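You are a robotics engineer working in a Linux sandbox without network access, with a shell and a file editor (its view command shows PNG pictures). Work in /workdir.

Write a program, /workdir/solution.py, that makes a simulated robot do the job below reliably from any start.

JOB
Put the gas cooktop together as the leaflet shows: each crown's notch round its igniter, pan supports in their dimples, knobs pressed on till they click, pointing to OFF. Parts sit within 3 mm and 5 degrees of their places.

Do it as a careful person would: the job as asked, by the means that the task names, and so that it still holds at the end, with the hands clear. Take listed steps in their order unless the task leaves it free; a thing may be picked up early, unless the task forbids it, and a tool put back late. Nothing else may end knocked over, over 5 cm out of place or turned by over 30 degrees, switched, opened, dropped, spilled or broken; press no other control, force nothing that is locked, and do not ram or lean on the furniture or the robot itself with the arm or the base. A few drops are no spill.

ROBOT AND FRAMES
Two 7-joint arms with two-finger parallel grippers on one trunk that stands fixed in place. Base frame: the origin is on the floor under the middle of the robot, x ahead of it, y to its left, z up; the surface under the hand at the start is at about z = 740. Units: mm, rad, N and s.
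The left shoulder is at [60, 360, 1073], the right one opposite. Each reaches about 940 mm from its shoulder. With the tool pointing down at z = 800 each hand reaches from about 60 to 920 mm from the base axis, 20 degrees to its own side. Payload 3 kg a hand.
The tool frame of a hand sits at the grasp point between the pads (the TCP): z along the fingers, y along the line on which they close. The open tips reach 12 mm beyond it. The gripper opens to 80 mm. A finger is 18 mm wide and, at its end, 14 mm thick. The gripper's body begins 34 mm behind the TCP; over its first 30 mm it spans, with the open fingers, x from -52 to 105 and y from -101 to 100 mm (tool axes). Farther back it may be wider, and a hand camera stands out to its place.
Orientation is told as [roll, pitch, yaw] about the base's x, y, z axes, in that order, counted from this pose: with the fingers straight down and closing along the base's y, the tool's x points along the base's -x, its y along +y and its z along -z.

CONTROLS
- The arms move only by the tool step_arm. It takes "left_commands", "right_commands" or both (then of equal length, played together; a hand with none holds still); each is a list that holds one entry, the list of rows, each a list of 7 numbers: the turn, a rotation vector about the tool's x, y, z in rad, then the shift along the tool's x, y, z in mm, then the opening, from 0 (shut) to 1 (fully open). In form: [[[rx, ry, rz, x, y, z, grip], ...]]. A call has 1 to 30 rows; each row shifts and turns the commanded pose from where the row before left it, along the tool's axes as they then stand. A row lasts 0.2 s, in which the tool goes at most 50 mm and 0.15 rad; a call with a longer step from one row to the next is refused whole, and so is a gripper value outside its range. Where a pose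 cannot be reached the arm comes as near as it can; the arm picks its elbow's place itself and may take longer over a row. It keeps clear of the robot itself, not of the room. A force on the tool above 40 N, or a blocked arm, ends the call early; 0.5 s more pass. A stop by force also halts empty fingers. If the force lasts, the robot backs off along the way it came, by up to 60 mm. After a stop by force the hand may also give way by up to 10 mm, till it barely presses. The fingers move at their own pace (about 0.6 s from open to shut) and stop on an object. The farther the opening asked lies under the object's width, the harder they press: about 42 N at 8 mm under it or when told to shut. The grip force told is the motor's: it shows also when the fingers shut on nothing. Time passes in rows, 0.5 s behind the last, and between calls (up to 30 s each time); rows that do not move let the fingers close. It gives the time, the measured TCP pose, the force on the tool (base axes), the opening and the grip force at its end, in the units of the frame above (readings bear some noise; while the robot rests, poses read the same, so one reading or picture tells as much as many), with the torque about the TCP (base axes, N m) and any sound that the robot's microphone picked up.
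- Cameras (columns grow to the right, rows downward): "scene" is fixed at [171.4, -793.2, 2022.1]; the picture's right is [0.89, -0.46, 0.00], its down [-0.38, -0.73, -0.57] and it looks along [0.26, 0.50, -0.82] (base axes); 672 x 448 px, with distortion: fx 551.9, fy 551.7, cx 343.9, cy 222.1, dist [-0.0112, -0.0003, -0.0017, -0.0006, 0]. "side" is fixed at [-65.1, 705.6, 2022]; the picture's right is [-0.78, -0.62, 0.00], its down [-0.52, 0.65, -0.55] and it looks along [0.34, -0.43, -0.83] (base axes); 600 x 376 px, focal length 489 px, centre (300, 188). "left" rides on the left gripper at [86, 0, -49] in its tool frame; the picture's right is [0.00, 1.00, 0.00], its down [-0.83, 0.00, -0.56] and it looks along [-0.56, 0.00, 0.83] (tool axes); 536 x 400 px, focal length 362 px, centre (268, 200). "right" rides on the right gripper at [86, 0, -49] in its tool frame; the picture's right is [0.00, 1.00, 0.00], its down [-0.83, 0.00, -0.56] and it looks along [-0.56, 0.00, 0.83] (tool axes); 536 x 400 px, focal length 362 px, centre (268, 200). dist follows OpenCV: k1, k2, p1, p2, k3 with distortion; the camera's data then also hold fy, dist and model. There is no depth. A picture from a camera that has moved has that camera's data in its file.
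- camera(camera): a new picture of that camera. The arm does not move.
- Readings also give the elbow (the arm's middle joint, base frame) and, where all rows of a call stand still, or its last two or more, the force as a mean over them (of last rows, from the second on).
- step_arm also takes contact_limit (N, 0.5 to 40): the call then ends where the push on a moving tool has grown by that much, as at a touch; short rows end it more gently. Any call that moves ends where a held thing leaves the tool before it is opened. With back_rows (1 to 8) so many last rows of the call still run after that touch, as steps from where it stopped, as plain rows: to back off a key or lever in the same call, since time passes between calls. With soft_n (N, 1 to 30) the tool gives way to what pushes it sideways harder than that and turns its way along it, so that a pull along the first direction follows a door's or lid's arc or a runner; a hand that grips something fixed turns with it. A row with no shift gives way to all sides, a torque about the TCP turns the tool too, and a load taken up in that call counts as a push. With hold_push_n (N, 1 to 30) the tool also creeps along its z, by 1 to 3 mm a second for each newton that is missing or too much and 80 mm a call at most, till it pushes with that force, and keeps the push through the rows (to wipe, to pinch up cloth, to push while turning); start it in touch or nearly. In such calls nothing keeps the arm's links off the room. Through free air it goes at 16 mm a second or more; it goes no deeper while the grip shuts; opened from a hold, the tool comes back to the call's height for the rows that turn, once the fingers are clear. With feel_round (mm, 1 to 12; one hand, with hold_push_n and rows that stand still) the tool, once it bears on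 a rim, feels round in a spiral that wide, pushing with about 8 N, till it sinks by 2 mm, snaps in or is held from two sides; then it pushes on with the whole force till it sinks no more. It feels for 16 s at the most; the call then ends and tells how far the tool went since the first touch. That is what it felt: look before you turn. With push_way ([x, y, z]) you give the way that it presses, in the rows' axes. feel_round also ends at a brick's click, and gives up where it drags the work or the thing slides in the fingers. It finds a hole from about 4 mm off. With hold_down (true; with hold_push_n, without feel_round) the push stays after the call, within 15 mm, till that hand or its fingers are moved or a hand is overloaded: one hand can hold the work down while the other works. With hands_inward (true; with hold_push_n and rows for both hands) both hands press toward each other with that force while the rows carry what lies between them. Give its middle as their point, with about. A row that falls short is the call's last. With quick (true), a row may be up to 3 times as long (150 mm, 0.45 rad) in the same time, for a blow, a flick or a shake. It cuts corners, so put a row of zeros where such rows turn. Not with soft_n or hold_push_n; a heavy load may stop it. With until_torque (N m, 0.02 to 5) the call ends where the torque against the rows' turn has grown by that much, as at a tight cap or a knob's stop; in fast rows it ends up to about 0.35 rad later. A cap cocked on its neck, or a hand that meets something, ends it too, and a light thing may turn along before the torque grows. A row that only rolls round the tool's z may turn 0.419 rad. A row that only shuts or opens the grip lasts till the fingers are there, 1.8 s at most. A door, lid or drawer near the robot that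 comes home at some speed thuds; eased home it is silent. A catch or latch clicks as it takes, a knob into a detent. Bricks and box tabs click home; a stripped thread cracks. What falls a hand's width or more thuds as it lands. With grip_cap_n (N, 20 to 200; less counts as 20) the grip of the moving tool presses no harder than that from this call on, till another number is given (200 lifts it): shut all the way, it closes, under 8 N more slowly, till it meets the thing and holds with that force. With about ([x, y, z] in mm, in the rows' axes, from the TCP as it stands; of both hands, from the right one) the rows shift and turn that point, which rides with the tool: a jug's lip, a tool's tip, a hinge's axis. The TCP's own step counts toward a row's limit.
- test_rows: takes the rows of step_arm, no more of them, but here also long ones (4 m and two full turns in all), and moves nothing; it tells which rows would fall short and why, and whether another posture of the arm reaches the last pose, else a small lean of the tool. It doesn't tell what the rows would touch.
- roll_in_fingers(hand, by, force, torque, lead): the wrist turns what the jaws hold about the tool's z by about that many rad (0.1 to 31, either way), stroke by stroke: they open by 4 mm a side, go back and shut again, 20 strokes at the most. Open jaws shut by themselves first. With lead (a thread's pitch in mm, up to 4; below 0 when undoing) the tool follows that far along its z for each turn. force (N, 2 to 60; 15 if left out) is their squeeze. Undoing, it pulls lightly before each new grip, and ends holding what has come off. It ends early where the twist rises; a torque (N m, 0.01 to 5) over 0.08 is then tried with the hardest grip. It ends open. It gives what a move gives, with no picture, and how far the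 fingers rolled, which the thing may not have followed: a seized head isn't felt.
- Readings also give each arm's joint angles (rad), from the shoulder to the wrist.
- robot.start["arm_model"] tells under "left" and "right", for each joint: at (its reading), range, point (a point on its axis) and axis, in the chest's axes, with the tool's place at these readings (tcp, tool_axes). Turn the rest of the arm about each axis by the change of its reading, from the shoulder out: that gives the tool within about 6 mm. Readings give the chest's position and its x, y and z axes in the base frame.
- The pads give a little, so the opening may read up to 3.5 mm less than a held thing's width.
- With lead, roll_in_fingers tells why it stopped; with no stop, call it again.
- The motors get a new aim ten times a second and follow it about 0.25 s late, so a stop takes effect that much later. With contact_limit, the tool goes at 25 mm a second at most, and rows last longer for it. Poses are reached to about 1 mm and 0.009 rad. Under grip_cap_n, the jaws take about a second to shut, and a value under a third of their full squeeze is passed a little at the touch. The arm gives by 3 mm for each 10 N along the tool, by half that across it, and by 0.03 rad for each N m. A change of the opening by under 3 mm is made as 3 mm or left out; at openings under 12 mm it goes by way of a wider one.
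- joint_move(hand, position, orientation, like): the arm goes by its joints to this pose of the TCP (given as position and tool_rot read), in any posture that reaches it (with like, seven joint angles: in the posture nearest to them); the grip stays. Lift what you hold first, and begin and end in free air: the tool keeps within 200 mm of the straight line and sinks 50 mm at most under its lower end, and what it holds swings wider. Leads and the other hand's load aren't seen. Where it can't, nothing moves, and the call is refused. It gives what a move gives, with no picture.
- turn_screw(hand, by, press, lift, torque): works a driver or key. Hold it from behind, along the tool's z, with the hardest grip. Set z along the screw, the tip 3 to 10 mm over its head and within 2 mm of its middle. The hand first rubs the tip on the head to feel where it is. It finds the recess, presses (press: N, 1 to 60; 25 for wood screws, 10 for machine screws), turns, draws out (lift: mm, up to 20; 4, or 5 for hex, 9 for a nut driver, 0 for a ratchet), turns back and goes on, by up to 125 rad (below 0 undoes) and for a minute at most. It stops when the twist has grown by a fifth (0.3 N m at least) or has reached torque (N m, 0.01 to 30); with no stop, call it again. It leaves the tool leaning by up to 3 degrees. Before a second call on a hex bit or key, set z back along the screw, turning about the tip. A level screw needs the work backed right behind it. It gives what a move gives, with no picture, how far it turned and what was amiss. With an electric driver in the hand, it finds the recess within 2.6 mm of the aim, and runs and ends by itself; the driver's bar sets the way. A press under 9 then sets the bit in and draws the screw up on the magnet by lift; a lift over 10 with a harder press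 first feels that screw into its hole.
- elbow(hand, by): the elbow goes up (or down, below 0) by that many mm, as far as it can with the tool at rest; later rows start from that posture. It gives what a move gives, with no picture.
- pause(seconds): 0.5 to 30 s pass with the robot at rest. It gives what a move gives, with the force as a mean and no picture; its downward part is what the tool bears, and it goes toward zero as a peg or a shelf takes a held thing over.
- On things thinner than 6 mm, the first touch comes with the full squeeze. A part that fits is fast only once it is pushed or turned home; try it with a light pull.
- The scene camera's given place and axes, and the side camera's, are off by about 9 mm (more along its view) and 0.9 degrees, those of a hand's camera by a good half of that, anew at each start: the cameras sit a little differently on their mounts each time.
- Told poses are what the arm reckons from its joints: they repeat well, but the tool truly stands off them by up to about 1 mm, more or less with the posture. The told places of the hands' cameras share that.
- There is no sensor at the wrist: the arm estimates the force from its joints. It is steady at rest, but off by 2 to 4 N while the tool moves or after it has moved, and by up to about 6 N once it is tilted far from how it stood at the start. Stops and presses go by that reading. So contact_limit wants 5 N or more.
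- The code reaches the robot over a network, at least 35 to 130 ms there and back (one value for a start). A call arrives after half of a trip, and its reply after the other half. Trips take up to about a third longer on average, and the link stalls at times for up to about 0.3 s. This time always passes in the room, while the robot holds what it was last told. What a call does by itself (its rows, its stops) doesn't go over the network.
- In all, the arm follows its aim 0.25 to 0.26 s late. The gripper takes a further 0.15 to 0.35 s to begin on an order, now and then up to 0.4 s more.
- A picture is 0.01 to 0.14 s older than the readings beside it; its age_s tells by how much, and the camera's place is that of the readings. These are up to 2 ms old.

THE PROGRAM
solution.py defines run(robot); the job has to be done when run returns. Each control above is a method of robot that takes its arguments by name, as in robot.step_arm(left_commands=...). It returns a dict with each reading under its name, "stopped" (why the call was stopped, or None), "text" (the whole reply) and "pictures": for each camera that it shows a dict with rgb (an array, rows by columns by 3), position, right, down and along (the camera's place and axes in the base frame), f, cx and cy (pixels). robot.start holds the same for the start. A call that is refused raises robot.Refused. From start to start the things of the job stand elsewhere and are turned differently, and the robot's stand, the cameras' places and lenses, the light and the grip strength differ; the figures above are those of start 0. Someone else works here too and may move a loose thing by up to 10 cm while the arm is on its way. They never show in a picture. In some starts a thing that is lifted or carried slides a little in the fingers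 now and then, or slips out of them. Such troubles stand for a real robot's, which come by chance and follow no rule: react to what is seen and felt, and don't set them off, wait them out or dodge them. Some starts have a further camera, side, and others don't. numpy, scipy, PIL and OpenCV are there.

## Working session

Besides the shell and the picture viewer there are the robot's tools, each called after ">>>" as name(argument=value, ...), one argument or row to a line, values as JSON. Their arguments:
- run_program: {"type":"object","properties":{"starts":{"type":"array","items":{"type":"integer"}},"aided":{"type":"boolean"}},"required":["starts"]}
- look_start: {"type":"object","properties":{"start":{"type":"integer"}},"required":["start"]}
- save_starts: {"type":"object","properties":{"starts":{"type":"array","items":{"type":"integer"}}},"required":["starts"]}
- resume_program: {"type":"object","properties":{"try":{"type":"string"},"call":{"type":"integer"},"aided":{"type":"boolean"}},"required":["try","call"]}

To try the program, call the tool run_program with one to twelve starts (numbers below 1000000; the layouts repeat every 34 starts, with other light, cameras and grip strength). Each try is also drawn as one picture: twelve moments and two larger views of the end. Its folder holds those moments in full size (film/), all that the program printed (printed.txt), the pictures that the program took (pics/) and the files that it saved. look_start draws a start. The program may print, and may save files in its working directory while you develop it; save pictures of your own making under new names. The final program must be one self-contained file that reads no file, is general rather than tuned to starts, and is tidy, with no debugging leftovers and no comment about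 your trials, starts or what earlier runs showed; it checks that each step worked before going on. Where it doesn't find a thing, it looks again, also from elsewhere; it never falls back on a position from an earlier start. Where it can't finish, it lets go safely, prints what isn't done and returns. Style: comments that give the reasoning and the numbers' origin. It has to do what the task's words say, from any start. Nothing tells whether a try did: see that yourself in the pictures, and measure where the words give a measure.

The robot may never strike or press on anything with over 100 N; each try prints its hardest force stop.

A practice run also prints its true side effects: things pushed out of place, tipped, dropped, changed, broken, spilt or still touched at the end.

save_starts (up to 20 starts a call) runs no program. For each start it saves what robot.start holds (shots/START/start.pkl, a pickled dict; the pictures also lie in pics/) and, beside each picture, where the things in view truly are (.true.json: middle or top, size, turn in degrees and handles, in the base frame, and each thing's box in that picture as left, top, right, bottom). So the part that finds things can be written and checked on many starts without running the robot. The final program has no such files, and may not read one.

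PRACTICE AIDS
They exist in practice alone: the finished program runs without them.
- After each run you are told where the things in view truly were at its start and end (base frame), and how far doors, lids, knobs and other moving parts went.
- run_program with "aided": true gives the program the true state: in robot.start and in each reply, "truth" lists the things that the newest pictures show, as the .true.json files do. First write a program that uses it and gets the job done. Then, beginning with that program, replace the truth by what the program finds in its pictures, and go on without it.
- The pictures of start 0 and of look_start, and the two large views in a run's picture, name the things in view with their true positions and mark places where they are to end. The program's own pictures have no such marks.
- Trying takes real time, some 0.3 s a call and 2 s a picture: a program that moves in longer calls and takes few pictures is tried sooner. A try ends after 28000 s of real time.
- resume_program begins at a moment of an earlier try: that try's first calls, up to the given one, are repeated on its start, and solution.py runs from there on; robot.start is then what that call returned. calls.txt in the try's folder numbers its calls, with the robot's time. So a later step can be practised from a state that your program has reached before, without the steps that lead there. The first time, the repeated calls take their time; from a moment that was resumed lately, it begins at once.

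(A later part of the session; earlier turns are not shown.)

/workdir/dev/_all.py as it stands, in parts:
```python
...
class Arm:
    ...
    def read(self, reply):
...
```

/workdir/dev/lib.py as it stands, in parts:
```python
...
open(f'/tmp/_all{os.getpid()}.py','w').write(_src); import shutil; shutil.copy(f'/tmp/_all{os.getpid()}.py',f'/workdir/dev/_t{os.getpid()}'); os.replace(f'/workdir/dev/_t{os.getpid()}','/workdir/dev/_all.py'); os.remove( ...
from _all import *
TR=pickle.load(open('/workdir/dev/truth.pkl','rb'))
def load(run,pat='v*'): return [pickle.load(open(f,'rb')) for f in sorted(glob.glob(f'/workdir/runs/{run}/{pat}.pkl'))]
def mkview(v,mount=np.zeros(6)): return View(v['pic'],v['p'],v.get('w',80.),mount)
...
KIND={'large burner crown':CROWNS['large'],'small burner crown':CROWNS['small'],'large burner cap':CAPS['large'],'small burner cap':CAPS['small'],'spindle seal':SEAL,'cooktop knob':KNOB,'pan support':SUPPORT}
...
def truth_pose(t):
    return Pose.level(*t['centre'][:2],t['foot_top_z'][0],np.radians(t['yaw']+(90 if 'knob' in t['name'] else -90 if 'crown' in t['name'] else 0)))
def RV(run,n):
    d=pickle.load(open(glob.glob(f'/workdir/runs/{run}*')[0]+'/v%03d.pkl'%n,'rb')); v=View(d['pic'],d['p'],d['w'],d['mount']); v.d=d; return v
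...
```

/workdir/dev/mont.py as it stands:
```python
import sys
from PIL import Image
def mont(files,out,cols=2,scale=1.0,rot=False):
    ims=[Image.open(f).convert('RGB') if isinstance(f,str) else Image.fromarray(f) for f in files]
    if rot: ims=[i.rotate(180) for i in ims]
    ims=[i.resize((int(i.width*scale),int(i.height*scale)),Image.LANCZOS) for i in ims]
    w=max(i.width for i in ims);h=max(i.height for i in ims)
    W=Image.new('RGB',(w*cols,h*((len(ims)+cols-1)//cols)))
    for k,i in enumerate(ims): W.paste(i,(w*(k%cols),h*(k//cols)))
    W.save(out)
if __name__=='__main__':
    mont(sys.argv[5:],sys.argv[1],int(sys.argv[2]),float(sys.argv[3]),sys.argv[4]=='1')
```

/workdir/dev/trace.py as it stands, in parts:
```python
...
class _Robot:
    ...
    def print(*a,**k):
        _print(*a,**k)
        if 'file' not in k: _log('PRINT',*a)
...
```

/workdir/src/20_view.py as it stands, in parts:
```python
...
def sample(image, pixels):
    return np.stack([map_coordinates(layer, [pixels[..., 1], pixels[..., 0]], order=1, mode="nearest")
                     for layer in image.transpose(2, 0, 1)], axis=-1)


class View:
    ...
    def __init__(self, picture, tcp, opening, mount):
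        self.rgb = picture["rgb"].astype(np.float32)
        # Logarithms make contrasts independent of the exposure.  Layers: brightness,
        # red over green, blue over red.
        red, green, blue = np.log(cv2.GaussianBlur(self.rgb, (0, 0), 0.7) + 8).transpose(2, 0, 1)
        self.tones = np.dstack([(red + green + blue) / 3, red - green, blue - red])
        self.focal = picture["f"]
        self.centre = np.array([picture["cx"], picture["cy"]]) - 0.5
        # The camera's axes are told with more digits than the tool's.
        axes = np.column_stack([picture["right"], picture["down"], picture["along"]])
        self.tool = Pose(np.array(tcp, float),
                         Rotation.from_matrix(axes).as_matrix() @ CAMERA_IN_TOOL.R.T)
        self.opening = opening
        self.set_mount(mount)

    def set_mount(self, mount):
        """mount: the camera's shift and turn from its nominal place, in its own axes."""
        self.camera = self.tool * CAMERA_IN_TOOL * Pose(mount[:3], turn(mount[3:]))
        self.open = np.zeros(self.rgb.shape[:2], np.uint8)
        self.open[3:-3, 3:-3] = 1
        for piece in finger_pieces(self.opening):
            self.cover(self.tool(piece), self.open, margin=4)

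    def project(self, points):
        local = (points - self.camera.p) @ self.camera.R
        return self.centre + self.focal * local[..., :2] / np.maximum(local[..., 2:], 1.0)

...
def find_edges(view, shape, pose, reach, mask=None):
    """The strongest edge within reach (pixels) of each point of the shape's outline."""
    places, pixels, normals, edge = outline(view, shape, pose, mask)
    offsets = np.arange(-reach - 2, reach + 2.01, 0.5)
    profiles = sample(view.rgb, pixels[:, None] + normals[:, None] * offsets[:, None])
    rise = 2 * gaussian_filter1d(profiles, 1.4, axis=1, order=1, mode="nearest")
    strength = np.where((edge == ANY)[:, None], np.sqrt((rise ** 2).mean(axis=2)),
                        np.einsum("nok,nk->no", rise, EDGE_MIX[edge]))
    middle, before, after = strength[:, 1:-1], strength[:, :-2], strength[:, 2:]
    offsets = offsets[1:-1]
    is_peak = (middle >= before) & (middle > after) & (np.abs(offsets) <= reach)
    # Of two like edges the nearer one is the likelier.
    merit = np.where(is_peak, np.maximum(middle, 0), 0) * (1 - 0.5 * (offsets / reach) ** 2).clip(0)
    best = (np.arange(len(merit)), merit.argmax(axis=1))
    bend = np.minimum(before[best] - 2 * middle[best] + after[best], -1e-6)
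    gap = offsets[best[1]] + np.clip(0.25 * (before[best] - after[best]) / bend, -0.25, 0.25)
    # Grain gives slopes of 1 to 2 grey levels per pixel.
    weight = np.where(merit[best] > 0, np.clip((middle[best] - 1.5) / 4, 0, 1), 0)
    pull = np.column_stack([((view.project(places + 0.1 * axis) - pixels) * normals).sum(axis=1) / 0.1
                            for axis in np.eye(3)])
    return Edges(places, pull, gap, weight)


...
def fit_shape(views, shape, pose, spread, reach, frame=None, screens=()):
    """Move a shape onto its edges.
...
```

```bash
cd /workdir && python - <<'E'
p='src/20_view.py'; s=open(p).read()
s=s.replace('''        self.rgb = picture["rgb"].astype(np.float32)
''','''        rgb = picture["rgb"].astype(np.float32)
        # The root brings out edges in the hand's shadow, and leaves those in mid-grey as they are.
        self.levels = 2 * np.sqrt(110 * (rgb + 6))
''').replace("cv2.GaussianBlur(self.rgb,","cv2.GaussianBlur(rgb,").replace("self.rgb.shape","self.levels.shape").replace("sample(view.rgb,","sample(view.levels,")
open(p,'w').write(s)
p='dev/lib.py'; s=open(p).read()
s=s.replace("from _all import *\n","from _all import *\nView.rgb=property(lambda v:(v.levels/2)**2/110-6)\n")
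open(p,'w').write(s)
E
cat > dev/t_ptr.py <<'E'
import sys; sys.path.insert(0,'/workdir/dev')
from lib import *
def samples(fam,runs='01[67]*'):
    S=[]
    for run in sorted(glob.glob('/workdir/runs/'+runs)):
        seen=set()
        for f in sorted(glob.glob(run+'/v*.pkl')):
            d=pickle.load(open(f,'rb'))
            if d['who'] not in('watch','close_on','line_up','inspect','set_aside'): continue
            for t in d['truth'] or []:
                if fam in t['name'] and t['tilt']<3 and np.hypot(*(np.array(t['centre'][:2])-d['p'][:2]))<15:
                    key=(d['who'],tuple(t['centre'][:2]))
                    if key in seen: continue
                    seen.add(key); v=RV(os.path.basename(run),int(f[-7:-4])); k=KIND[t['name']]; P=truth_pose(t)
                    ft=fit_shape([v],k.shape,P,(2,2,.7,0,0,0),3)
                    if ft.match>.5: S.append((v,k,ft.pose))
    return S
if __name__=='__main__':
    S=samples('knob'); print(len(S)); ims=[]
    for v,k,P in S[::3][:18]:
        c=v.project(P([7,0,26])); z=6
        im=cv2.resize((255*(np.clip(v.rgb,0,255)/255)**.6).astype(np.uint8),None,fx=z,fy=z,interpolation=cv2.INTER_CUBIC)
        for p in v.project(P(k.mark)): cv2.circle(im,tuple(int((x+.5)*z) for x in p),2,(0,255,0),-1)
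        im=cv2.getRectSubPix(im,(330,220),tuple(float(x) for x in (c+.5)*z)); ims.append(im)
    mont(ims,'/workdir/v/m.png',5,1,True)
E
python dev/t_ptr.py
```

```text
56
```

View /workdir/v/m.png

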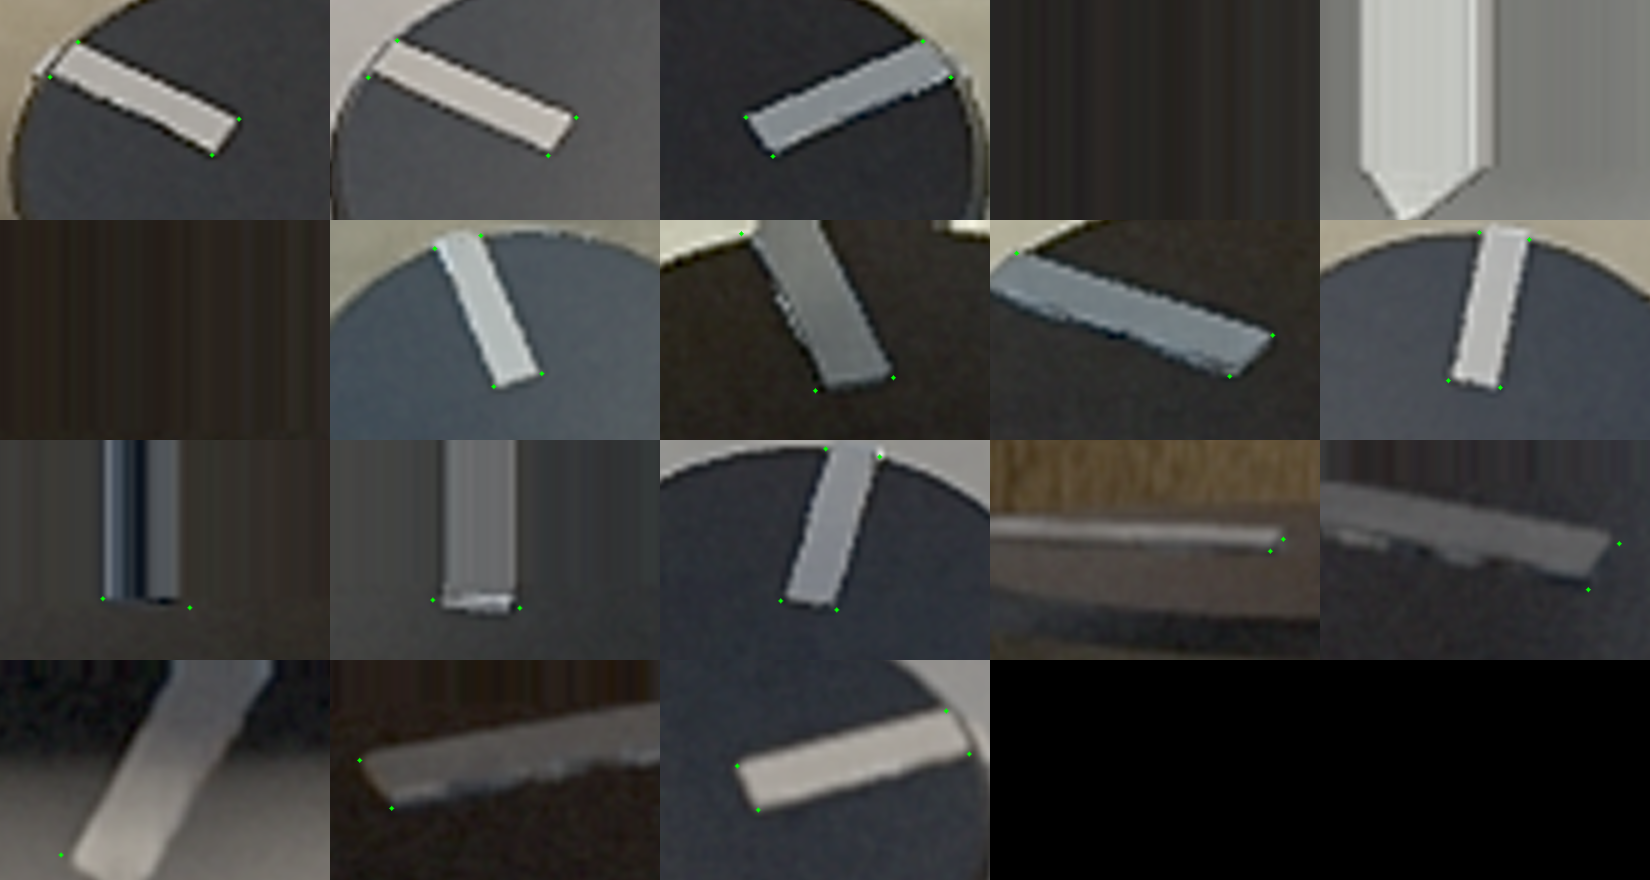

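```bash
cd /workdir && wc -l src/*.py dev/*.py && cat src/00_head.py src/10_shapes.py
```

```text
    73 src/00_head.py
   127 src/10_shapes.py
   274 src/20_view.py
   148 src/30_find.py
   163 src/40_arm.py
   118 src/50_room.py
   229 src/55_scene.py
   302 src/60_job.py
  1434 dev/_all.py
    47 dev/ba.py
    47 dev/ba2.py
    31 dev/ba3.py
    45 dev/base.py
     5 dev/build.py
     9 dev/dbg.py
    43 dev/exp1.py
    12 dev/exp2.py
    14 dev/exp3.py
    38 dev/geo.py
    11 dev/lay.py
     5 dev/ld.py
    34 dev/lib.py
    23 dev/maps.py
    27 dev/meas.py
    12 dev/mont.py
    40 dev/rims.py
    22 dev/t_dark.py
    15 dev/t_find.py
    15 dev/t_find2.py
    33 dev/t_plan.py
    25 dev/t_ptr.py
    22 dev/t_why.py
    59 dev/trace.py
  3502 total
"""Assemble the gas cooktop in the leaflet's order: crowns, caps, pan supports, seals, knobs.

Everything is measured with the two hand cameras, by fitting the known shapes of the
things to the edges in the pictures.  The printed plate of the cooktop doubles as the
target on which each camera's mount is calibrated.  A part is looked at again just before
it is gripped, in the fingers just before it is set down, and once more on its seat.

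Lengths are in mm and angles in rad.  The sizes of the things and of the hand were
measured in close-up pictures; heights of a thing count from its underside.
"""
from dataclasses import dataclass
from functools import lru_cache
from itertools import islice, product

import cv2
import numpy as np
from scipy.ndimage import gaussian_filter1d, map_coordinates, maximum_filter
from scipy.spatial.transform import Rotation

UP = np.array([0.0, 0.0, 1.0])
TABLE_Z = 740.0
PLATE_Z = TABLE_Z + 50.0        # the steel plate lies on a slab of worktop


# ---------------------------------------------------------------------------- poses

def turn(vector):
    return Rotation.from_rotvec(vector).as_matrix()


def wrap(angle, period=2 * np.pi):
    return (angle + period / 2) % period - period / 2


def heading(angle):
    return np.array([np.cos(angle), np.sin(angle), 0.0])


@dataclass
class Pose:
    """Where a frame stands: its origin, and its axes as columns."""
    p: np.ndarray
    R: np.ndarray

    @staticmethod
    def level(x, y, z, yaw=0.0):
        return Pose(np.array([x, y, z], float), turn(yaw * UP))

    def __call__(self, points):
        return np.asarray(points, float) @ self.R.T + self.p

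    def __mul__(self, inner):
        return Pose(self(inner.p), self.R @ inner.R)

    def inverse(self):
        return Pose(-self.p @ self.R, self.R.T)

    def shifted(self, shift):
        return Pose(self.p + shift, self.R)

    def moved(self, step, frame):
        """Shifted by step[:3] along the frame's axes and turned by step[3:] about them."""
        return frame * Pose(np.asarray(step[:3], float), turn(step[3:])) * frame.inverse() * self

    @property
    def yaw(self):
        return np.arctan2(self.R[1, 0], self.R[0, 0])

    @property
    def tilt(self):
        return np.arccos(np.clip(self.R[2, 2], -1, 1))


# ---------------------------------------------------------------------------- shapes

# How a piece's outline shows: the mix of R, G and B that rises on the way out of it.
# Grey metal may be lighter or darker than what is behind it, so any change counts there.
DARK, LIGHT, BRASS, RED, PAPER, ANY = range(6)
EDGE_MIX = np.array([[1 / 3, 1 / 3, 1 / 3], [-1 / 3, -1 / 3, -1 / 3], [-0.3, 0, 1], [-1, 1, 0],
                     [1, 0, -1], [0, 0, 0]])


@dataclass
class Piece:
    """A convex piece of a thing.  Solid pieces merge into one silhouette; marks lie on top."""
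    points: np.ndarray
    edge: int
    solid: bool = True


def lathe(profile, at=(0, 0), sides=48):
    """Points of a body of revolution with these (radius, height) rims."""
    angles = np.arange(sides) * 2 * np.pi / sides
    return np.array([[at[0] + r * np.cos(a), at[1] + r * np.sin(a), z]
                     for r, z in profile for a in angles])


def box(xs, ys, zs):
    return np.array(list(product(xs, ys, zs)), float)


def bar(*spans):
    """Corners of a box whose edges are bevelled by 1 mm."""
    return np.vstack([box(*[np.add(span, (0, 0) if axis == face else (1, -1))
                            for axis, span in enumerate(spans)]) for face in range(3)])


def quarters(points):
    return [points @ turn(k * np.pi / 2 * UP).T for k in range(4)]


# The cooktop's frame lies on the plate in the middle of the small burner, with x away from
# the robot and y toward the large burner.  The igniters stand on the -x side of their cups
# and the OFF dots on the +x side of their spindles.
BURNERS = {"large": (0.0, 195.0), "small": (0.0, 0.0)}
DISC_RADIUS = {"large": 50.8, "small": 41.8}
SPINDLES = [(55.0, -143.0), (-55.0, -143.0)]
SPINDLE_HEIGHT = 24.4
CUP_HEIGHT = 12.0
FOOT_SPAN = 86.0                # dimples, and the supports' feet, lie this far out in x and y
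SLAB = ((-163.0, 163.0), (-208.0, 318.0), (-50.0, -1.0))
# The slab is fixed to the table, which stands in a corner of the room with a carton at its back.
TABLE = ((-220.0, 630.0), (-595.0, 705.0))
CARTON = ((390.0, 630.0), (370.0, 650.0), (-50.0, 52.0))
WALLS = (670.0, 770.0)
FLAME = np.array([[8.2, 0, 0], [-3, 5, 0], [-8.2, 2.5, 0], [-8.2, -2.5, 0], [-3, -5, 0]])

DISCS = [Piece(lathe([(DISC_RADIUS[size], 0)], at), DARK, False) for size, at in BURNERS.items()]
COOKTOP = DISCS + [Piece(box((-144.6, 144.6), (-189.6, 299.6), (0,)), ANY, False)]
for spindle in SPINDLES:
    COOKTOP += [Piece(lathe([(2.9, 0)], np.add(spindle, (25, 0)), 16), DARK, False),
                Piece(FLAME + (spindle[0], spindle[1] - 28, 0), DARK, False),
                Piece(lathe([(3, 0), (3, SPINDLE_HEIGHT - 1.2), (1.9, SPINDLE_HEIGHT)], spindle, 16),
                      BRASS)]

# The leaflet is an A3 board that leans back on a prop; its frame lies in the middle of its
# lower edge, with x toward the prop.
LEAFLET_TOP = np.array([152.0, 0.0, 264.0])
LEAFLET = [Piece(np.array([k * LEAFLET_TOP + (0, y, 0) for k in (0, 1) for y in (-210, 210)]), PAPER)]


@dataclass(eq=False)
class Kind:
    """A kind of loose part.  A crown's notch and a knob's pointer lie on its +x side."""
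    name: str
    family: str
    radius: float
    height: float
    top_radius: float
    grip_width: float
    grip_height: float          # of the TCP over the underside, with the tool upright
    seat_height: float          # of the underside over the plate, when the part is home
    shape: list
    mark: np.ndarray = None     # three sides of the notch or the pointer, on the top

    @property
    def marked_shape(self):
        if self.mark is None:
            return self.shape
        return self.shape + [Piece(self.mark, LIGHT if self.family == "knob" else ANY, False)]


def crown(size, radius, notch_radius, notch_angle):
    # A ring on a neck that goes into the cup; the cap's spigot goes into the recess on top.
    top = radius - 1
    notch = [r * heading(side * notch_angle) + 22 * UP
             for r, side in ((top, 1), (notch_radius, 1), (notch_radius, -1), (top, -1))]
    return Kind(size + " crown", "crown", radius, 22.0, top, 2 * radius - 1, 20.5, 3.0,
                [Piece(lathe([(radius, 8.5), (radius, 21), (top, 22)]), ANY),
                 Piece(lathe([(14, 0), (14, 8.5)]), ANY),
                 Piece(lathe([(16.2, 22)]), ANY, False),
                 Piece(lathe([(9, 17)]), ANY, False)], np.array(notch))


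def cap(size, radius):
    # A slightly domed disc on a spigot.
    return Kind(size + " cap", "cap", radius, 10.0, radius, 2 * radius - 1, 15.5, 20.0,
                [Piece(lathe([(radius, 5), (radius, 10), (radius - 3, 11)]), DARK),
                 Piece(lathe([(14, 0), (14, 5)]), DARK)])


CROWNS = {"large": crown("large", 35.0, 26.0, 0.24), "small": crown("small", 26.0, 19.6, 0.32)}
CAPS = {"large": cap("large", 36.0), "small": cap("small", 27.0)}
SEAL = Kind("spindle seal", "seal", 11.9, 9.0, 11.4, 22.0, 14.0, 0.0,
            [Piece(lathe([(11.9, 0.2), (11.9, 8), (10.9, 9)]), RED)])
KNOB = Kind("knob", "knob", 19.0, 26.0, 16.4, 33.5, 23.0, 2.0,
            [Piece(lathe([(17, 4), (17, 24.8), (15.8, 26)]), DARK),
             Piece(lathe([(18.9, 0), (18.9, 3.2), (17, 4.5)]), DARK)],
            np.array([[15.6, 1.8, 26.3], [2, 1.8, 26.3], [2, -1.8, 26.3], [15.6, -1.8, 26.3]]))
# A square frame on four feet; from the middle of each side a post carries a bar that points
# inward and bears the pan.
SUPPORT = Kind("pan support", "support", 128.0, 44.0, 86.0, 4.7, 46.5, 0.0,
               [Piece(points, DARK) for one in (bar((83, 89), (-89, 89), (14.6, 22)),
                                                bar((28.4, 87), (-2.5, 2.5), (34.4, 44)),
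                                                bar((83.5, 88.5), (-2.5, 2.5), (19, 44)),
                                                lathe([(3, 0), (4.4, 1.5), (4.4, 15.5)], (86, 86), 12))
                for points in quarters(one)])
ROUND_KINDS = [*CROWNS.values(), *CAPS.values(), SEAL, KNOB]
```

```bash
cd /workdir && cat src/20_view.py src/30_find.py
```

```text
# ---------------------------------------------------------------------------- pictures

# The hand camera's nominal place in the tool frame; it looks 34 degrees off the fingers.
CAMERA_TILT = np.arctan2(0.5628, 0.8266)
CAMERA_IN_TOOL = Pose(np.array([85.7, 0.0, -49.2]),
                      turn([0, -CAMERA_TILT, 0]) @ turn(np.pi / 2 * UP))


def finger_pieces(opening):
    """Corners of both fingers in the tool frame: the pad, and the shank that slants outward."""
    inner = opening / 2
    pad = box((-9.5, 9.5), (inner - 1, inner + 15), (-5.5, 12.5))
    shank = np.vstack([box((-10, 10), (inner + 8, inner + 15), (-5,)),
                       box((-12, 12), (inner + 14, inner + 27), (-20, -36))])
    return [points * (1, side, 1) for points in (pad, shank) for side in (1, -1)]


def sample(image, pixels):
    return np.stack([map_coordinates(layer, [pixels[..., 1], pixels[..., 0]], order=1, mode="nearest")
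                     for layer in image.transpose(2, 0, 1)], axis=-1)


class View:
    """A picture of a hand camera, with the pose of the tool that it was taken from."""

    def __init__(self, picture, tcp, opening, mount):
        rgb = picture["rgb"].astype(np.float32)
        # The root brings out edges in the hand's shadow, and leaves those in mid-grey as they are.
        self.levels = 2 * np.sqrt(110 * (rgb + 6))
        # Logarithms make contrasts independent of the exposure.  Layers: brightness,
        # red over green, blue over red.
        red, green, blue = np.log(cv2.GaussianBlur(rgb, (0, 0), 0.7) + 8).transpose(2, 0, 1)
        self.tones = np.dstack([(red + green + blue) / 3, red - green, blue - red])
        self.focal = picture["f"]
        self.centre = np.array([picture["cx"], picture["cy"]]) - 0.5
        # The camera's axes are told with more digits than the tool's.
        axes = np.column_stack([picture["right"], picture["down"], picture["along"]])
        self.tool = Pose(np.array(tcp, float),
                         Rotation.from_matrix(axes).as_matrix() @ CAMERA_IN_TOOL.R.T)
        self.opening = opening
        self.set_mount(mount)

    def set_mount(self, mount):
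        """mount: the camera's shift and turn from its nominal place, in its own axes."""
        self.camera = self.tool * CAMERA_IN_TOOL * Pose(mount[:3], turn(mount[3:]))
        self.open = np.zeros(self.levels.shape[:2], np.uint8)
        self.open[3:-3, 3:-3] = 1
        for piece in finger_pieces(self.opening):
            self.cover(self.tool(piece), self.open, margin=4)

    def project(self, points):
        local = (points - self.camera.p) @ self.camera.R
        return self.centre + self.focal * local[..., :2] / np.maximum(local[..., 2:], 1.0)

    def hull(self, points):
        return cv2.convexHull(np.clip(self.project(points), -5000, 5000).astype(np.float32))

    def cover(self, points, mask, margin=0):
        """Clear the mask where a convex body with these corners shows."""
        hull = np.round(self.hull(points)).astype(np.int32)
        cv2.fillConvexPoly(mask, hull, 0)
        if margin:
            cv2.polylines(mask, [hull], True, 0, 2 * margin)

    def open_except(self, bodies):
        mask = self.open.copy()
        for body in bodies:
            self.cover(body, mask, margin=2)
        return mask

    def shows(self, pixels, mask=None):
        mask = self.open if mask is None else mask
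        column, row = np.round(pixels[..., 0]).astype(int), np.round(pixels[..., 1]).astype(int)
        return mask[np.clip(row, 0, mask.shape[0] - 1), np.clip(column, 0, mask.shape[1] - 1)] > 0

    def tones_at(self, points, mask=None):
        """The tones where these points show, NaN where they don't."""
        pixels = self.project(points)
        return np.where(self.shows(pixels, mask)[..., None], sample(self.tones, pixels), np.nan)

    def scale_at(self, point):
        """Millimetres per pixel."""
        return np.linalg.norm(point - self.camera.p) / self.focal


class Grid:
    """A raster over a level rectangle, onto which pictures are laid out as maps."""

    def __init__(self, xs, ys, cell):
        self.cell = cell
        self.x, self.y = np.meshgrid(np.arange(*xs, cell), np.arange(*ys, cell), indexing="ij")

    @staticmethod
    def around(point, reach, cell):
        return Grid((point[0] - reach, point[0] + reach), (point[1] - reach, point[1] + reach), cell)

    def lay_out(self, view, image, z, mask=None):
        """The image on the plane at height z, and where the view shows that plane."""
        pixels = view.project(np.dstack([self.x, self.y, np.full_like(self.x, z, float)]))
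        pixels = np.clip(pixels, -9, 9999).astype(np.float32)
        laid = cv2.remap(image, pixels, None, cv2.INTER_LINEAR, borderMode=cv2.BORDER_REPLICATE)
        return laid, view.shows(pixels, mask)

    def peaks(self, score, least, apart, most):
        score = np.nan_to_num(score, nan=-np.inf)
        size = int(2 * apart / self.cell) + 1
        rows, columns = np.nonzero((score == maximum_filter(score, size)) & (score > least))
        order = np.argsort(-score[rows, columns])[:most]
        return list(zip(rows[order], columns[order]))

    def point(self, cell, z):
        return np.array([self.x[cell], self.y[cell], z])

    def offsets(self, radius):
        """x and y of the cells of a square filter."""
        steps = np.arange(-np.ceil(radius / self.cell), np.ceil(radius / self.cell) + 1) * self.cell
        return np.meshgrid(steps, steps, indexing="ij")

    def ring(self, inner, outer):
        distance = np.hypot(*self.offsets(outer))
        return (distance >= inner) & (distance <= outer)


def mean_under(kernel, image, shown):
    """The weighted mean of the shown cells under the kernel; NaN where most of it isn't shown."""
    kernel = np.float32(kernel / np.abs(kernel).sum())
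    total, share = (cv2.filter2D(np.float32(layer), -1, weights, borderType=cv2.BORDER_CONSTANT)
                    for layer, weights in ((image * shown, kernel), (shown, np.abs(kernel))))
    return np.where(share > 0.45, total / np.maximum(share, 0.45), np.nan)


# ---------------------------------------------------------------------------- fitting shapes

def outline(view, shape, pose, mask):
    """Points about 3 pixels apart on a shape's outline: place, pixel, outward normal, edge."""
    corners = [pose(piece.points) for piece in shape]
    found = []
    for piece, points in zip(shape, corners):
        if ((points - view.camera.p) @ view.camera.R[:, 2]).max() < 20:
            continue
        ring = points[cv2.convexHull(view.project(points).astype(np.float32), returnPoints=False)[:, 0]]
        sides = np.roll(ring, -1, axis=0) - ring
        lengths = np.linalg.norm(sides, axis=1)
        ends = np.cumsum(lengths)
        step = max(3 * view.scale_at(ring.mean(axis=0)), ends[-1] / 200)
        along = np.linspace(0, ends[-1], max(int(ends[-1] / step), 10), endpoint=False) + 1e-3
        side = np.searchsorted(ends, along)
        direction = sides[side] / lengths[side, None]
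        places = ring[side] + direction * (along - ends[side] + lengths[side])[:, None]
        pixels = view.project(places)
        tangent = view.project(places + 0.1 * direction) - pixels
        normals = tangent[:, ::-1] * (1, -1) / (np.linalg.norm(tangent, axis=1, keepdims=True) + 1e-9)
        keep = view.shows(pixels + 2 * normals, mask) & view.shows(pixels - 2 * normals, mask)
        if piece.solid and keep.any():
            clear = np.ones_like(view.open)
            for other, other_points in zip(shape, corners):
                if other.solid and other is not piece:
                    view.cover(other_points, clear)
            keep &= view.shows(pixels + 1.5 * normals, clear)
        found.append(np.column_stack([places, pixels, normals, np.full(len(side), piece.edge)])[keep])
    found = np.vstack(found) if found else np.zeros((0, 8))
    return found[:, :3], found[:, 3:5], found[:, 5:7], found[:, 7].astype(int)


@dataclass
class Edges:
    """Edges found across an outline."""
    places: np.ndarray
    pull: np.ndarray            # pixels that the outline moves outward per mm of each axis
    gap: np.ndarray             # pixels from the outline out to the edge
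    weight: np.ndarray          # 0 where no edge shows, 1 for a clear one

    def slopes(self, frame):
        """How the outline answers shifts along the frame's axes and turns about them."""
        return np.hstack([self.pull @ frame.R, np.cross(self.places - frame.p, self.pull) @ frame.R])


def find_edges(view, shape, pose, reach, mask=None):
    """The strongest edge within reach (pixels) of each point of the shape's outline."""
    places, pixels, normals, edge = outline(view, shape, pose, mask)
    offsets = np.arange(-reach - 2, reach + 2.01, 0.5)
    profiles = sample(view.levels, pixels[:, None] + normals[:, None] * offsets[:, None])
    rise = 2 * gaussian_filter1d(profiles, 1.4, axis=1, order=1, mode="nearest")
    strength = np.where((edge == ANY)[:, None], np.sqrt((rise ** 2).mean(axis=2)),
                        np.einsum("nok,nk->no", rise, EDGE_MIX[edge]))
    middle, before, after = strength[:, 1:-1], strength[:, :-2], strength[:, 2:]
    offsets = offsets[1:-1]
    is_peak = (middle >= before) & (middle > after) & (np.abs(offsets) <= reach)
    # Of two like edges the nearer one is the likelier.
    merit = np.where(is_peak, np.maximum(middle, 0), 0) * (1 - 0.5 * (offsets / reach) ** 2).clip(0)
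    best = (np.arange(len(merit)), merit.argmax(axis=1))
    bend = np.minimum(before[best] - 2 * middle[best] + after[best], -1e-6)
    gap = offsets[best[1]] + np.clip(0.25 * (before[best] - after[best]) / bend, -0.25, 0.25)
    # Grain gives slopes of 1 to 2 grey levels per pixel.
    weight = np.where(merit[best] > 0, np.clip((middle[best] - 1.5) / 4, 0, 1), 0)
    pull = np.column_stack([((view.project(places + 0.1 * axis) - pixels) * normals).sum(axis=1) / 0.1
                            for axis in np.eye(3)])
    return Edges(places, pull, gap, weight)


def solve_step(slopes, gap, weight, so_far, spread, tolerance):
    """Least squares that gives up on far edges; the unknowns stay near zero by their spread."""
    step = np.zeros(len(spread))
    scaled = slopes * spread
    for width in (3 * tolerance, 2 * tolerance, tolerance, tolerance):
        miss = gap - slopes @ step
        trust = weight / (1 + (miss / width) ** 2) ** 2
        normal = scaled.T @ (scaled * trust[:, None]) + np.eye(len(spread))
        step = spread * np.linalg.solve(normal, scaled.T @ (trust * gap) - so_far / spread)
    return step


@dataclass
class Fit:
    pose: Pose
    match: float                # share of the visible outline that lies on an edge
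    count: int                  # visible points of the outline


def fit_shape(views, shape, pose, spread, reach, frame=None, screens=()):
    """Move a shape onto its edges.

    spread: how far the shifts along and the turns about the frame's axes may be off.
    reach: how far off the outline may be at first, in mm.
    screens: the corners of convex bodies that hide what is behind them.
    """
    frame = frame or Pose(pose.p, np.eye(3))
    spread = np.maximum(np.array(spread, float), 1e-6)
    reach = max(reach / views[0].scale_at(frame.p), 2.0)
    masks = [view.open_except(screens) for view in views]
    total = np.zeros(6)
    for width in (reach, reach, max(reach / 2, 2), max(reach / 4, 2), 2):
        edges = [find_edges(view, shape, pose.moved(total, frame), width, mask)
                 for view, mask in zip(views, masks)]
        slopes = np.vstack([edge.slopes(frame.shifted(frame.R @ total[:3])) for edge in edges])
        gap, weight = np.hstack([(edge.gap, edge.weight) for edge in edges])
        step = solve_step(slopes, gap, weight, total, spread, max(width / 3, 0.7))
        total += step
    on_edge = weight * (np.abs(gap - slopes @ step) < 1.0)
    return Fit(pose.moved(total, frame), on_edge.sum() / max(len(on_edge), 1), len(on_edge))


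def calibrate(views, mount, cooktop):
    """One camera's mount and the cooktop's pose, from views of the plate with the wrist turned.

    The mount is off by several mm and about 0.01 rad.  Each view also gets a small error of
    its own, since the told pose of the tool is off by up to 1 mm with the arm's posture.
    """
    spread = np.r_[[6.0] * 3, [0.012] * 3, 20, 20, 0.5, 1e-6, 1e-6, 0.05,
                   np.tile([0.4] * 3 + [0.002] * 3, len(views))]
    total = np.r_[mount, np.zeros(len(spread) - 6)]
    frame = Pose(cooktop.p, np.eye(3))
    for shape, reach in ((DISCS, 16), (DISCS, 10), (DISCS, 5), (COOKTOP, 2.5), (COOKTOP, 1), (COOKTOP, 0)):
        rows, gaps, weights = [], [], []
        for k, view in enumerate(views):
            own = slice(12 + 6 * k, 18 + 6 * k)
            view.set_mount(total[:6] + total[own])
            width = max(reach / view.scale_at(cooktop.p), 2.0)
            edges = find_edges(view, shape, cooktop.moved(total[6:12], frame), width)
            slopes = np.zeros((len(edges.gap), len(spread)))
            slopes[:, :6] = slopes[:, own] = -edges.slopes(view.camera)
            slopes[:, 6:12] = edges.slopes(frame)
            rows.append(slopes)
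            gaps.append(edges.gap)
            weights.append(edges.weight)
        rows, gaps, weights = np.vstack(rows), np.concatenate(gaps), np.concatenate(weights)
        step = solve_step(rows, gaps, weights, total, spread, max(reach / 2, 0.7))
        total += step
    for view in views:
        view.set_mount(total[:6])
    on_edge = weights * (np.abs(gaps - rows @ step) < 1.0)
    return total[:6], Fit(cooktop.moved(total[6:12], frame), on_edge.mean(), len(on_edge))


# ---------------------------------------------------------------------------- finding things

def find_cooktop(view):
    """The plate, by its two black discs."""
    grid = Grid.around(view.camera.p, 560, 3.0)
    laid, shown = grid.lay_out(view, view.tones[..., 0], PLATE_Z)
    spots = {}
    for size, radius in DISC_RADIUS.items():
        contrast = (mean_under(grid.ring(radius + 4, radius + 16), laid, shown)
                    - mean_under(grid.ring(radius - 14, radius - 3), laid, shown))
        spots[size] = [grid.point(cell, PLATE_Z) for cell in grid.peaks(contrast, 0.35, 40, 6)]
    fits = []
    for small, large in product(spots["small"], spots["large"]):
        x, y, _ = large - small
        if abs(np.hypot(x, y) - BURNERS["large"][1]) < 15 and y > abs(x):
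            # An uncalibrated camera sees the level several mm off, hence the freedom in z.
            fit = fit_shape([view], DISCS, Pose.level(*small, np.arctan2(-x, y)), (20, 20, 10, 0, 0, 0.1), 9)
            fits.append(fit_shape([view], COOKTOP, fit.pose, (3, 3, 5, 0.01, 0.01, 0.02), 4))
    return max((fit for fit in fits if fit.match > 0.5), key=lambda fit: fit.match * fit.count, default=None)


def find_leaflet(views, cooktop):
    """The board behind the cooktop, by trying where its rim has white inside and wood outside."""
    slope = LEAFLET_TOP / np.linalg.norm(LEAFLET_TOP)
    rim = [((0, y, 0), slope) for y in np.linspace(-195, 195, 12)]
    rim += [(k * LEAFLET_TOP + (0, 210 * side, 0), (0, -side, 0))
            for k in np.linspace(0.06, 0.9, 8) for side in (1, -1)]
    places, inward = (np.array(column, float) for column in zip(*rim))
    grid = Grid((170, 400), (-250, 400), 9.0)
    feet = cooktop(np.dstack([grid.x, grid.y, np.full_like(grid.x, TABLE_Z - PLATE_Z)]))
    screens = [cooktop(box(*SLAB))]
    masks = [view.open_except(screens) for view in views]
    guesses = []
    for yaw in cooktop.yaw + np.radians(np.arange(-36, 37, 4)):
        turned, score = turn(yaw * UP).T, 0
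        for view, mask in zip(views, masks):
            inside, outside = (view.tones_at(feet[:, :, None] + (places + depth * inward) @ turned, mask)
                               for depth in (9, -9))
            # Paper is about 0.27 bluer than the table.
            score = score + np.nansum(np.clip((inside - outside)[..., 2], -0.25, 0.25), axis=2)
        cell = np.unravel_index(score.argmax(), score.shape)
        guesses.append((score[cell], Pose.level(*feet[cell], yaw)))
    score, pose = max(guesses, key=lambda guess: guess[0])
    fit = fit_shape(views, LEAFLET, pose, (10, 10, 0, 0, 0, 0.05), 8, screens=screens)
    return fit if score > 3 and fit.match > 0.2 else None


@dataclass(eq=False)
class Part:
    """A part as it was last seen."""
    kind: Kind
    pose: Pose
    match: float = 1.0


def has_colour(view, kind, pose, mask):
    """Whether the part stands out from what is round it as its kind does.

    Against the table a cap or knob is darker by about 1, a seal redder by 0.6, and a crown is
    neither; glare lightens the black parts' tops in places.
    """
    top = lathe([(share * kind.top_radius, kind.height) for share in (0.7, 0.85)], sides=24)
    inside = view.tones_at(pose(top), mask)
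    outside = view.tones_at(pose(lathe([(kind.radius + 7, kind.height / 2)])), mask)
    if np.isnan(inside).all() or np.isnan(outside).all():
        return False
    dark, red, _ = np.nanpercentile(inside, 30, axis=0) - np.nanmedian(outside, axis=0)
    if kind.family == "seal":
        return red > 0.25
    return red < 0.15 and (dark > -0.55 if kind.family == "crown" else dark < -0.3)


def find_round(view, kind, grid, level, screens):
    """Parts of a round kind that stand at this level, by the circle of their top."""
    mask = view.open_except(screens)
    laid, shown = grid.lay_out(view, view.tones, level + kind.height, mask)
    along_x, along_y = np.gradient(laid, axis=(0, 1))
    # Twice the edges' angle, as a complex number; the wood's grain stays under 0.025 a cell.
    doubled = ((along_x + 1j * along_y) ** 2).sum(axis=2)
    doubled /= (along_x ** 2 + along_y ** 2).sum(axis=2) + 0.025 ** 2
    x, y = grid.offsets(kind.top_radius + grid.cell)
    ring = grid.ring(kind.top_radius - grid.cell, kind.top_radius + grid.cell) * np.exp(2j * np.arctan2(y, x))
    score = mean_under(ring.real, doubled.real, shown) + mean_under(ring.imag, doubled.imag, shown)
    found = []
    # A perfect circle scores 1.57, a straight edge or a corner under 0.8.
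    for cell in grid.peaks(score, 0.85, kind.radius, 8):
        pose = Pose.level(*grid.point(cell, level))
        if has_colour(view, kind, pose, mask):
            fit = fit_shape([view], kind.shape, pose, (5, 5, 1, 0, 0, 0), 4, screens=screens)
            share = view.shows(view.project(fit.pose(kind.shape[0].points)), mask).mean()
            found.append(Part(kind, fit.pose, fit.match * share ** 0.5))
    return found


def find_supports(view, grid, level, screens):
    """Pan supports at this level, by the thin dark square of their frame."""
    mask = view.open_except(screens)
    laid, shown = grid.lay_out(view, view.tones[..., 0], level + 18, mask)
    thin = np.minimum(cv2.morphologyEx(laid, cv2.MORPH_BLACKHAT, np.uint8(grid.ring(0, 12))), 0.6)
    x, y = grid.offsets(SUPPORT.radius)
    yaws = np.radians(np.arange(0, 90, 3))
    scores = []
    for yaw in yaws:
        out = np.maximum(np.abs(x * np.cos(yaw) + y * np.sin(yaw)), np.abs(y * np.cos(yaw) - x * np.sin(yaw)))
        scores.append(mean_under(np.abs(out - FOOT_SPAN) < 3, thin, shown))
    scores = np.nan_to_num(scores)
    found = []
    for cell in grid.peaks(scores.max(axis=0), 0.25, 80, 4):
        pose = Pose.level(*grid.point(cell, level), yaws[scores[:, cell[0], cell[1]].argmax()])
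        fit = fit_shape([view], SUPPORT.shape, pose, (5, 5, 1, 0, 0, 0.05), 5, screens=screens)
        frame = np.vstack(quarters(np.linspace((86, -86, 18), (86, 86, 18), 12)))
        share = view.shows(view.project(fit.pose(frame)), mask).mean()
        found.append(Part(SUPPORT, fit.pose, fit.match * share ** 0.5))
    return found


def find_parts(view, kinds, middle, reach, level, screens):
    cell = max(view.scale_at(np.r_[middle[:2], level]), 0.8)
    found = []
    for kind in kinds:
        if kind is SUPPORT:
            found += find_supports(view, Grid.around(middle, reach + kind.radius, 2.5), level, screens)
        else:
            found += find_round(view, kind, Grid.around(middle, reach + kind.radius, cell), level, screens)
    return [part for part in found if part.match > 0.5]


def find_mark(view, kind, pose, screens=()):
    """The pose turned so that the notch or pointer lies where it shows, and how clearly it does.

    Clarity is the best turn's contrast over that of the best one elsewhere.
    """
    mask = view.open_except(screens)
    step = max(0.7, view.scale_at(pose.p))
    yaws = np.radians(np.arange(0, 360, 2))
    contrasts = []
    for start, end in zip(kind.mark, kind.mark[1:]):
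        side = np.linspace(start, end, 9)[1:-1]
        across = np.cross(end - start, UP) * step / np.linalg.norm(end - start)
        one, other = (view.tones_at(pose(points @ turn(yaws[:, None] * UP).transpose(0, 2, 1)), mask)
                      for points in (side + across, side - across))
        contrasts.append(np.nan_to_num(np.linalg.norm(one - other, axis=2)).mean(axis=1))
    # All three sides have to show.
    score = np.prod(np.add(contrasts, 0.02), axis=0) ** (1 / 3)
    yaw = yaws[score.argmax()]
    return pose * Pose.level(0, 0, 0, yaw), score.max() / score[np.abs(wrap(yaws - yaw)) > 0.7].max()
```

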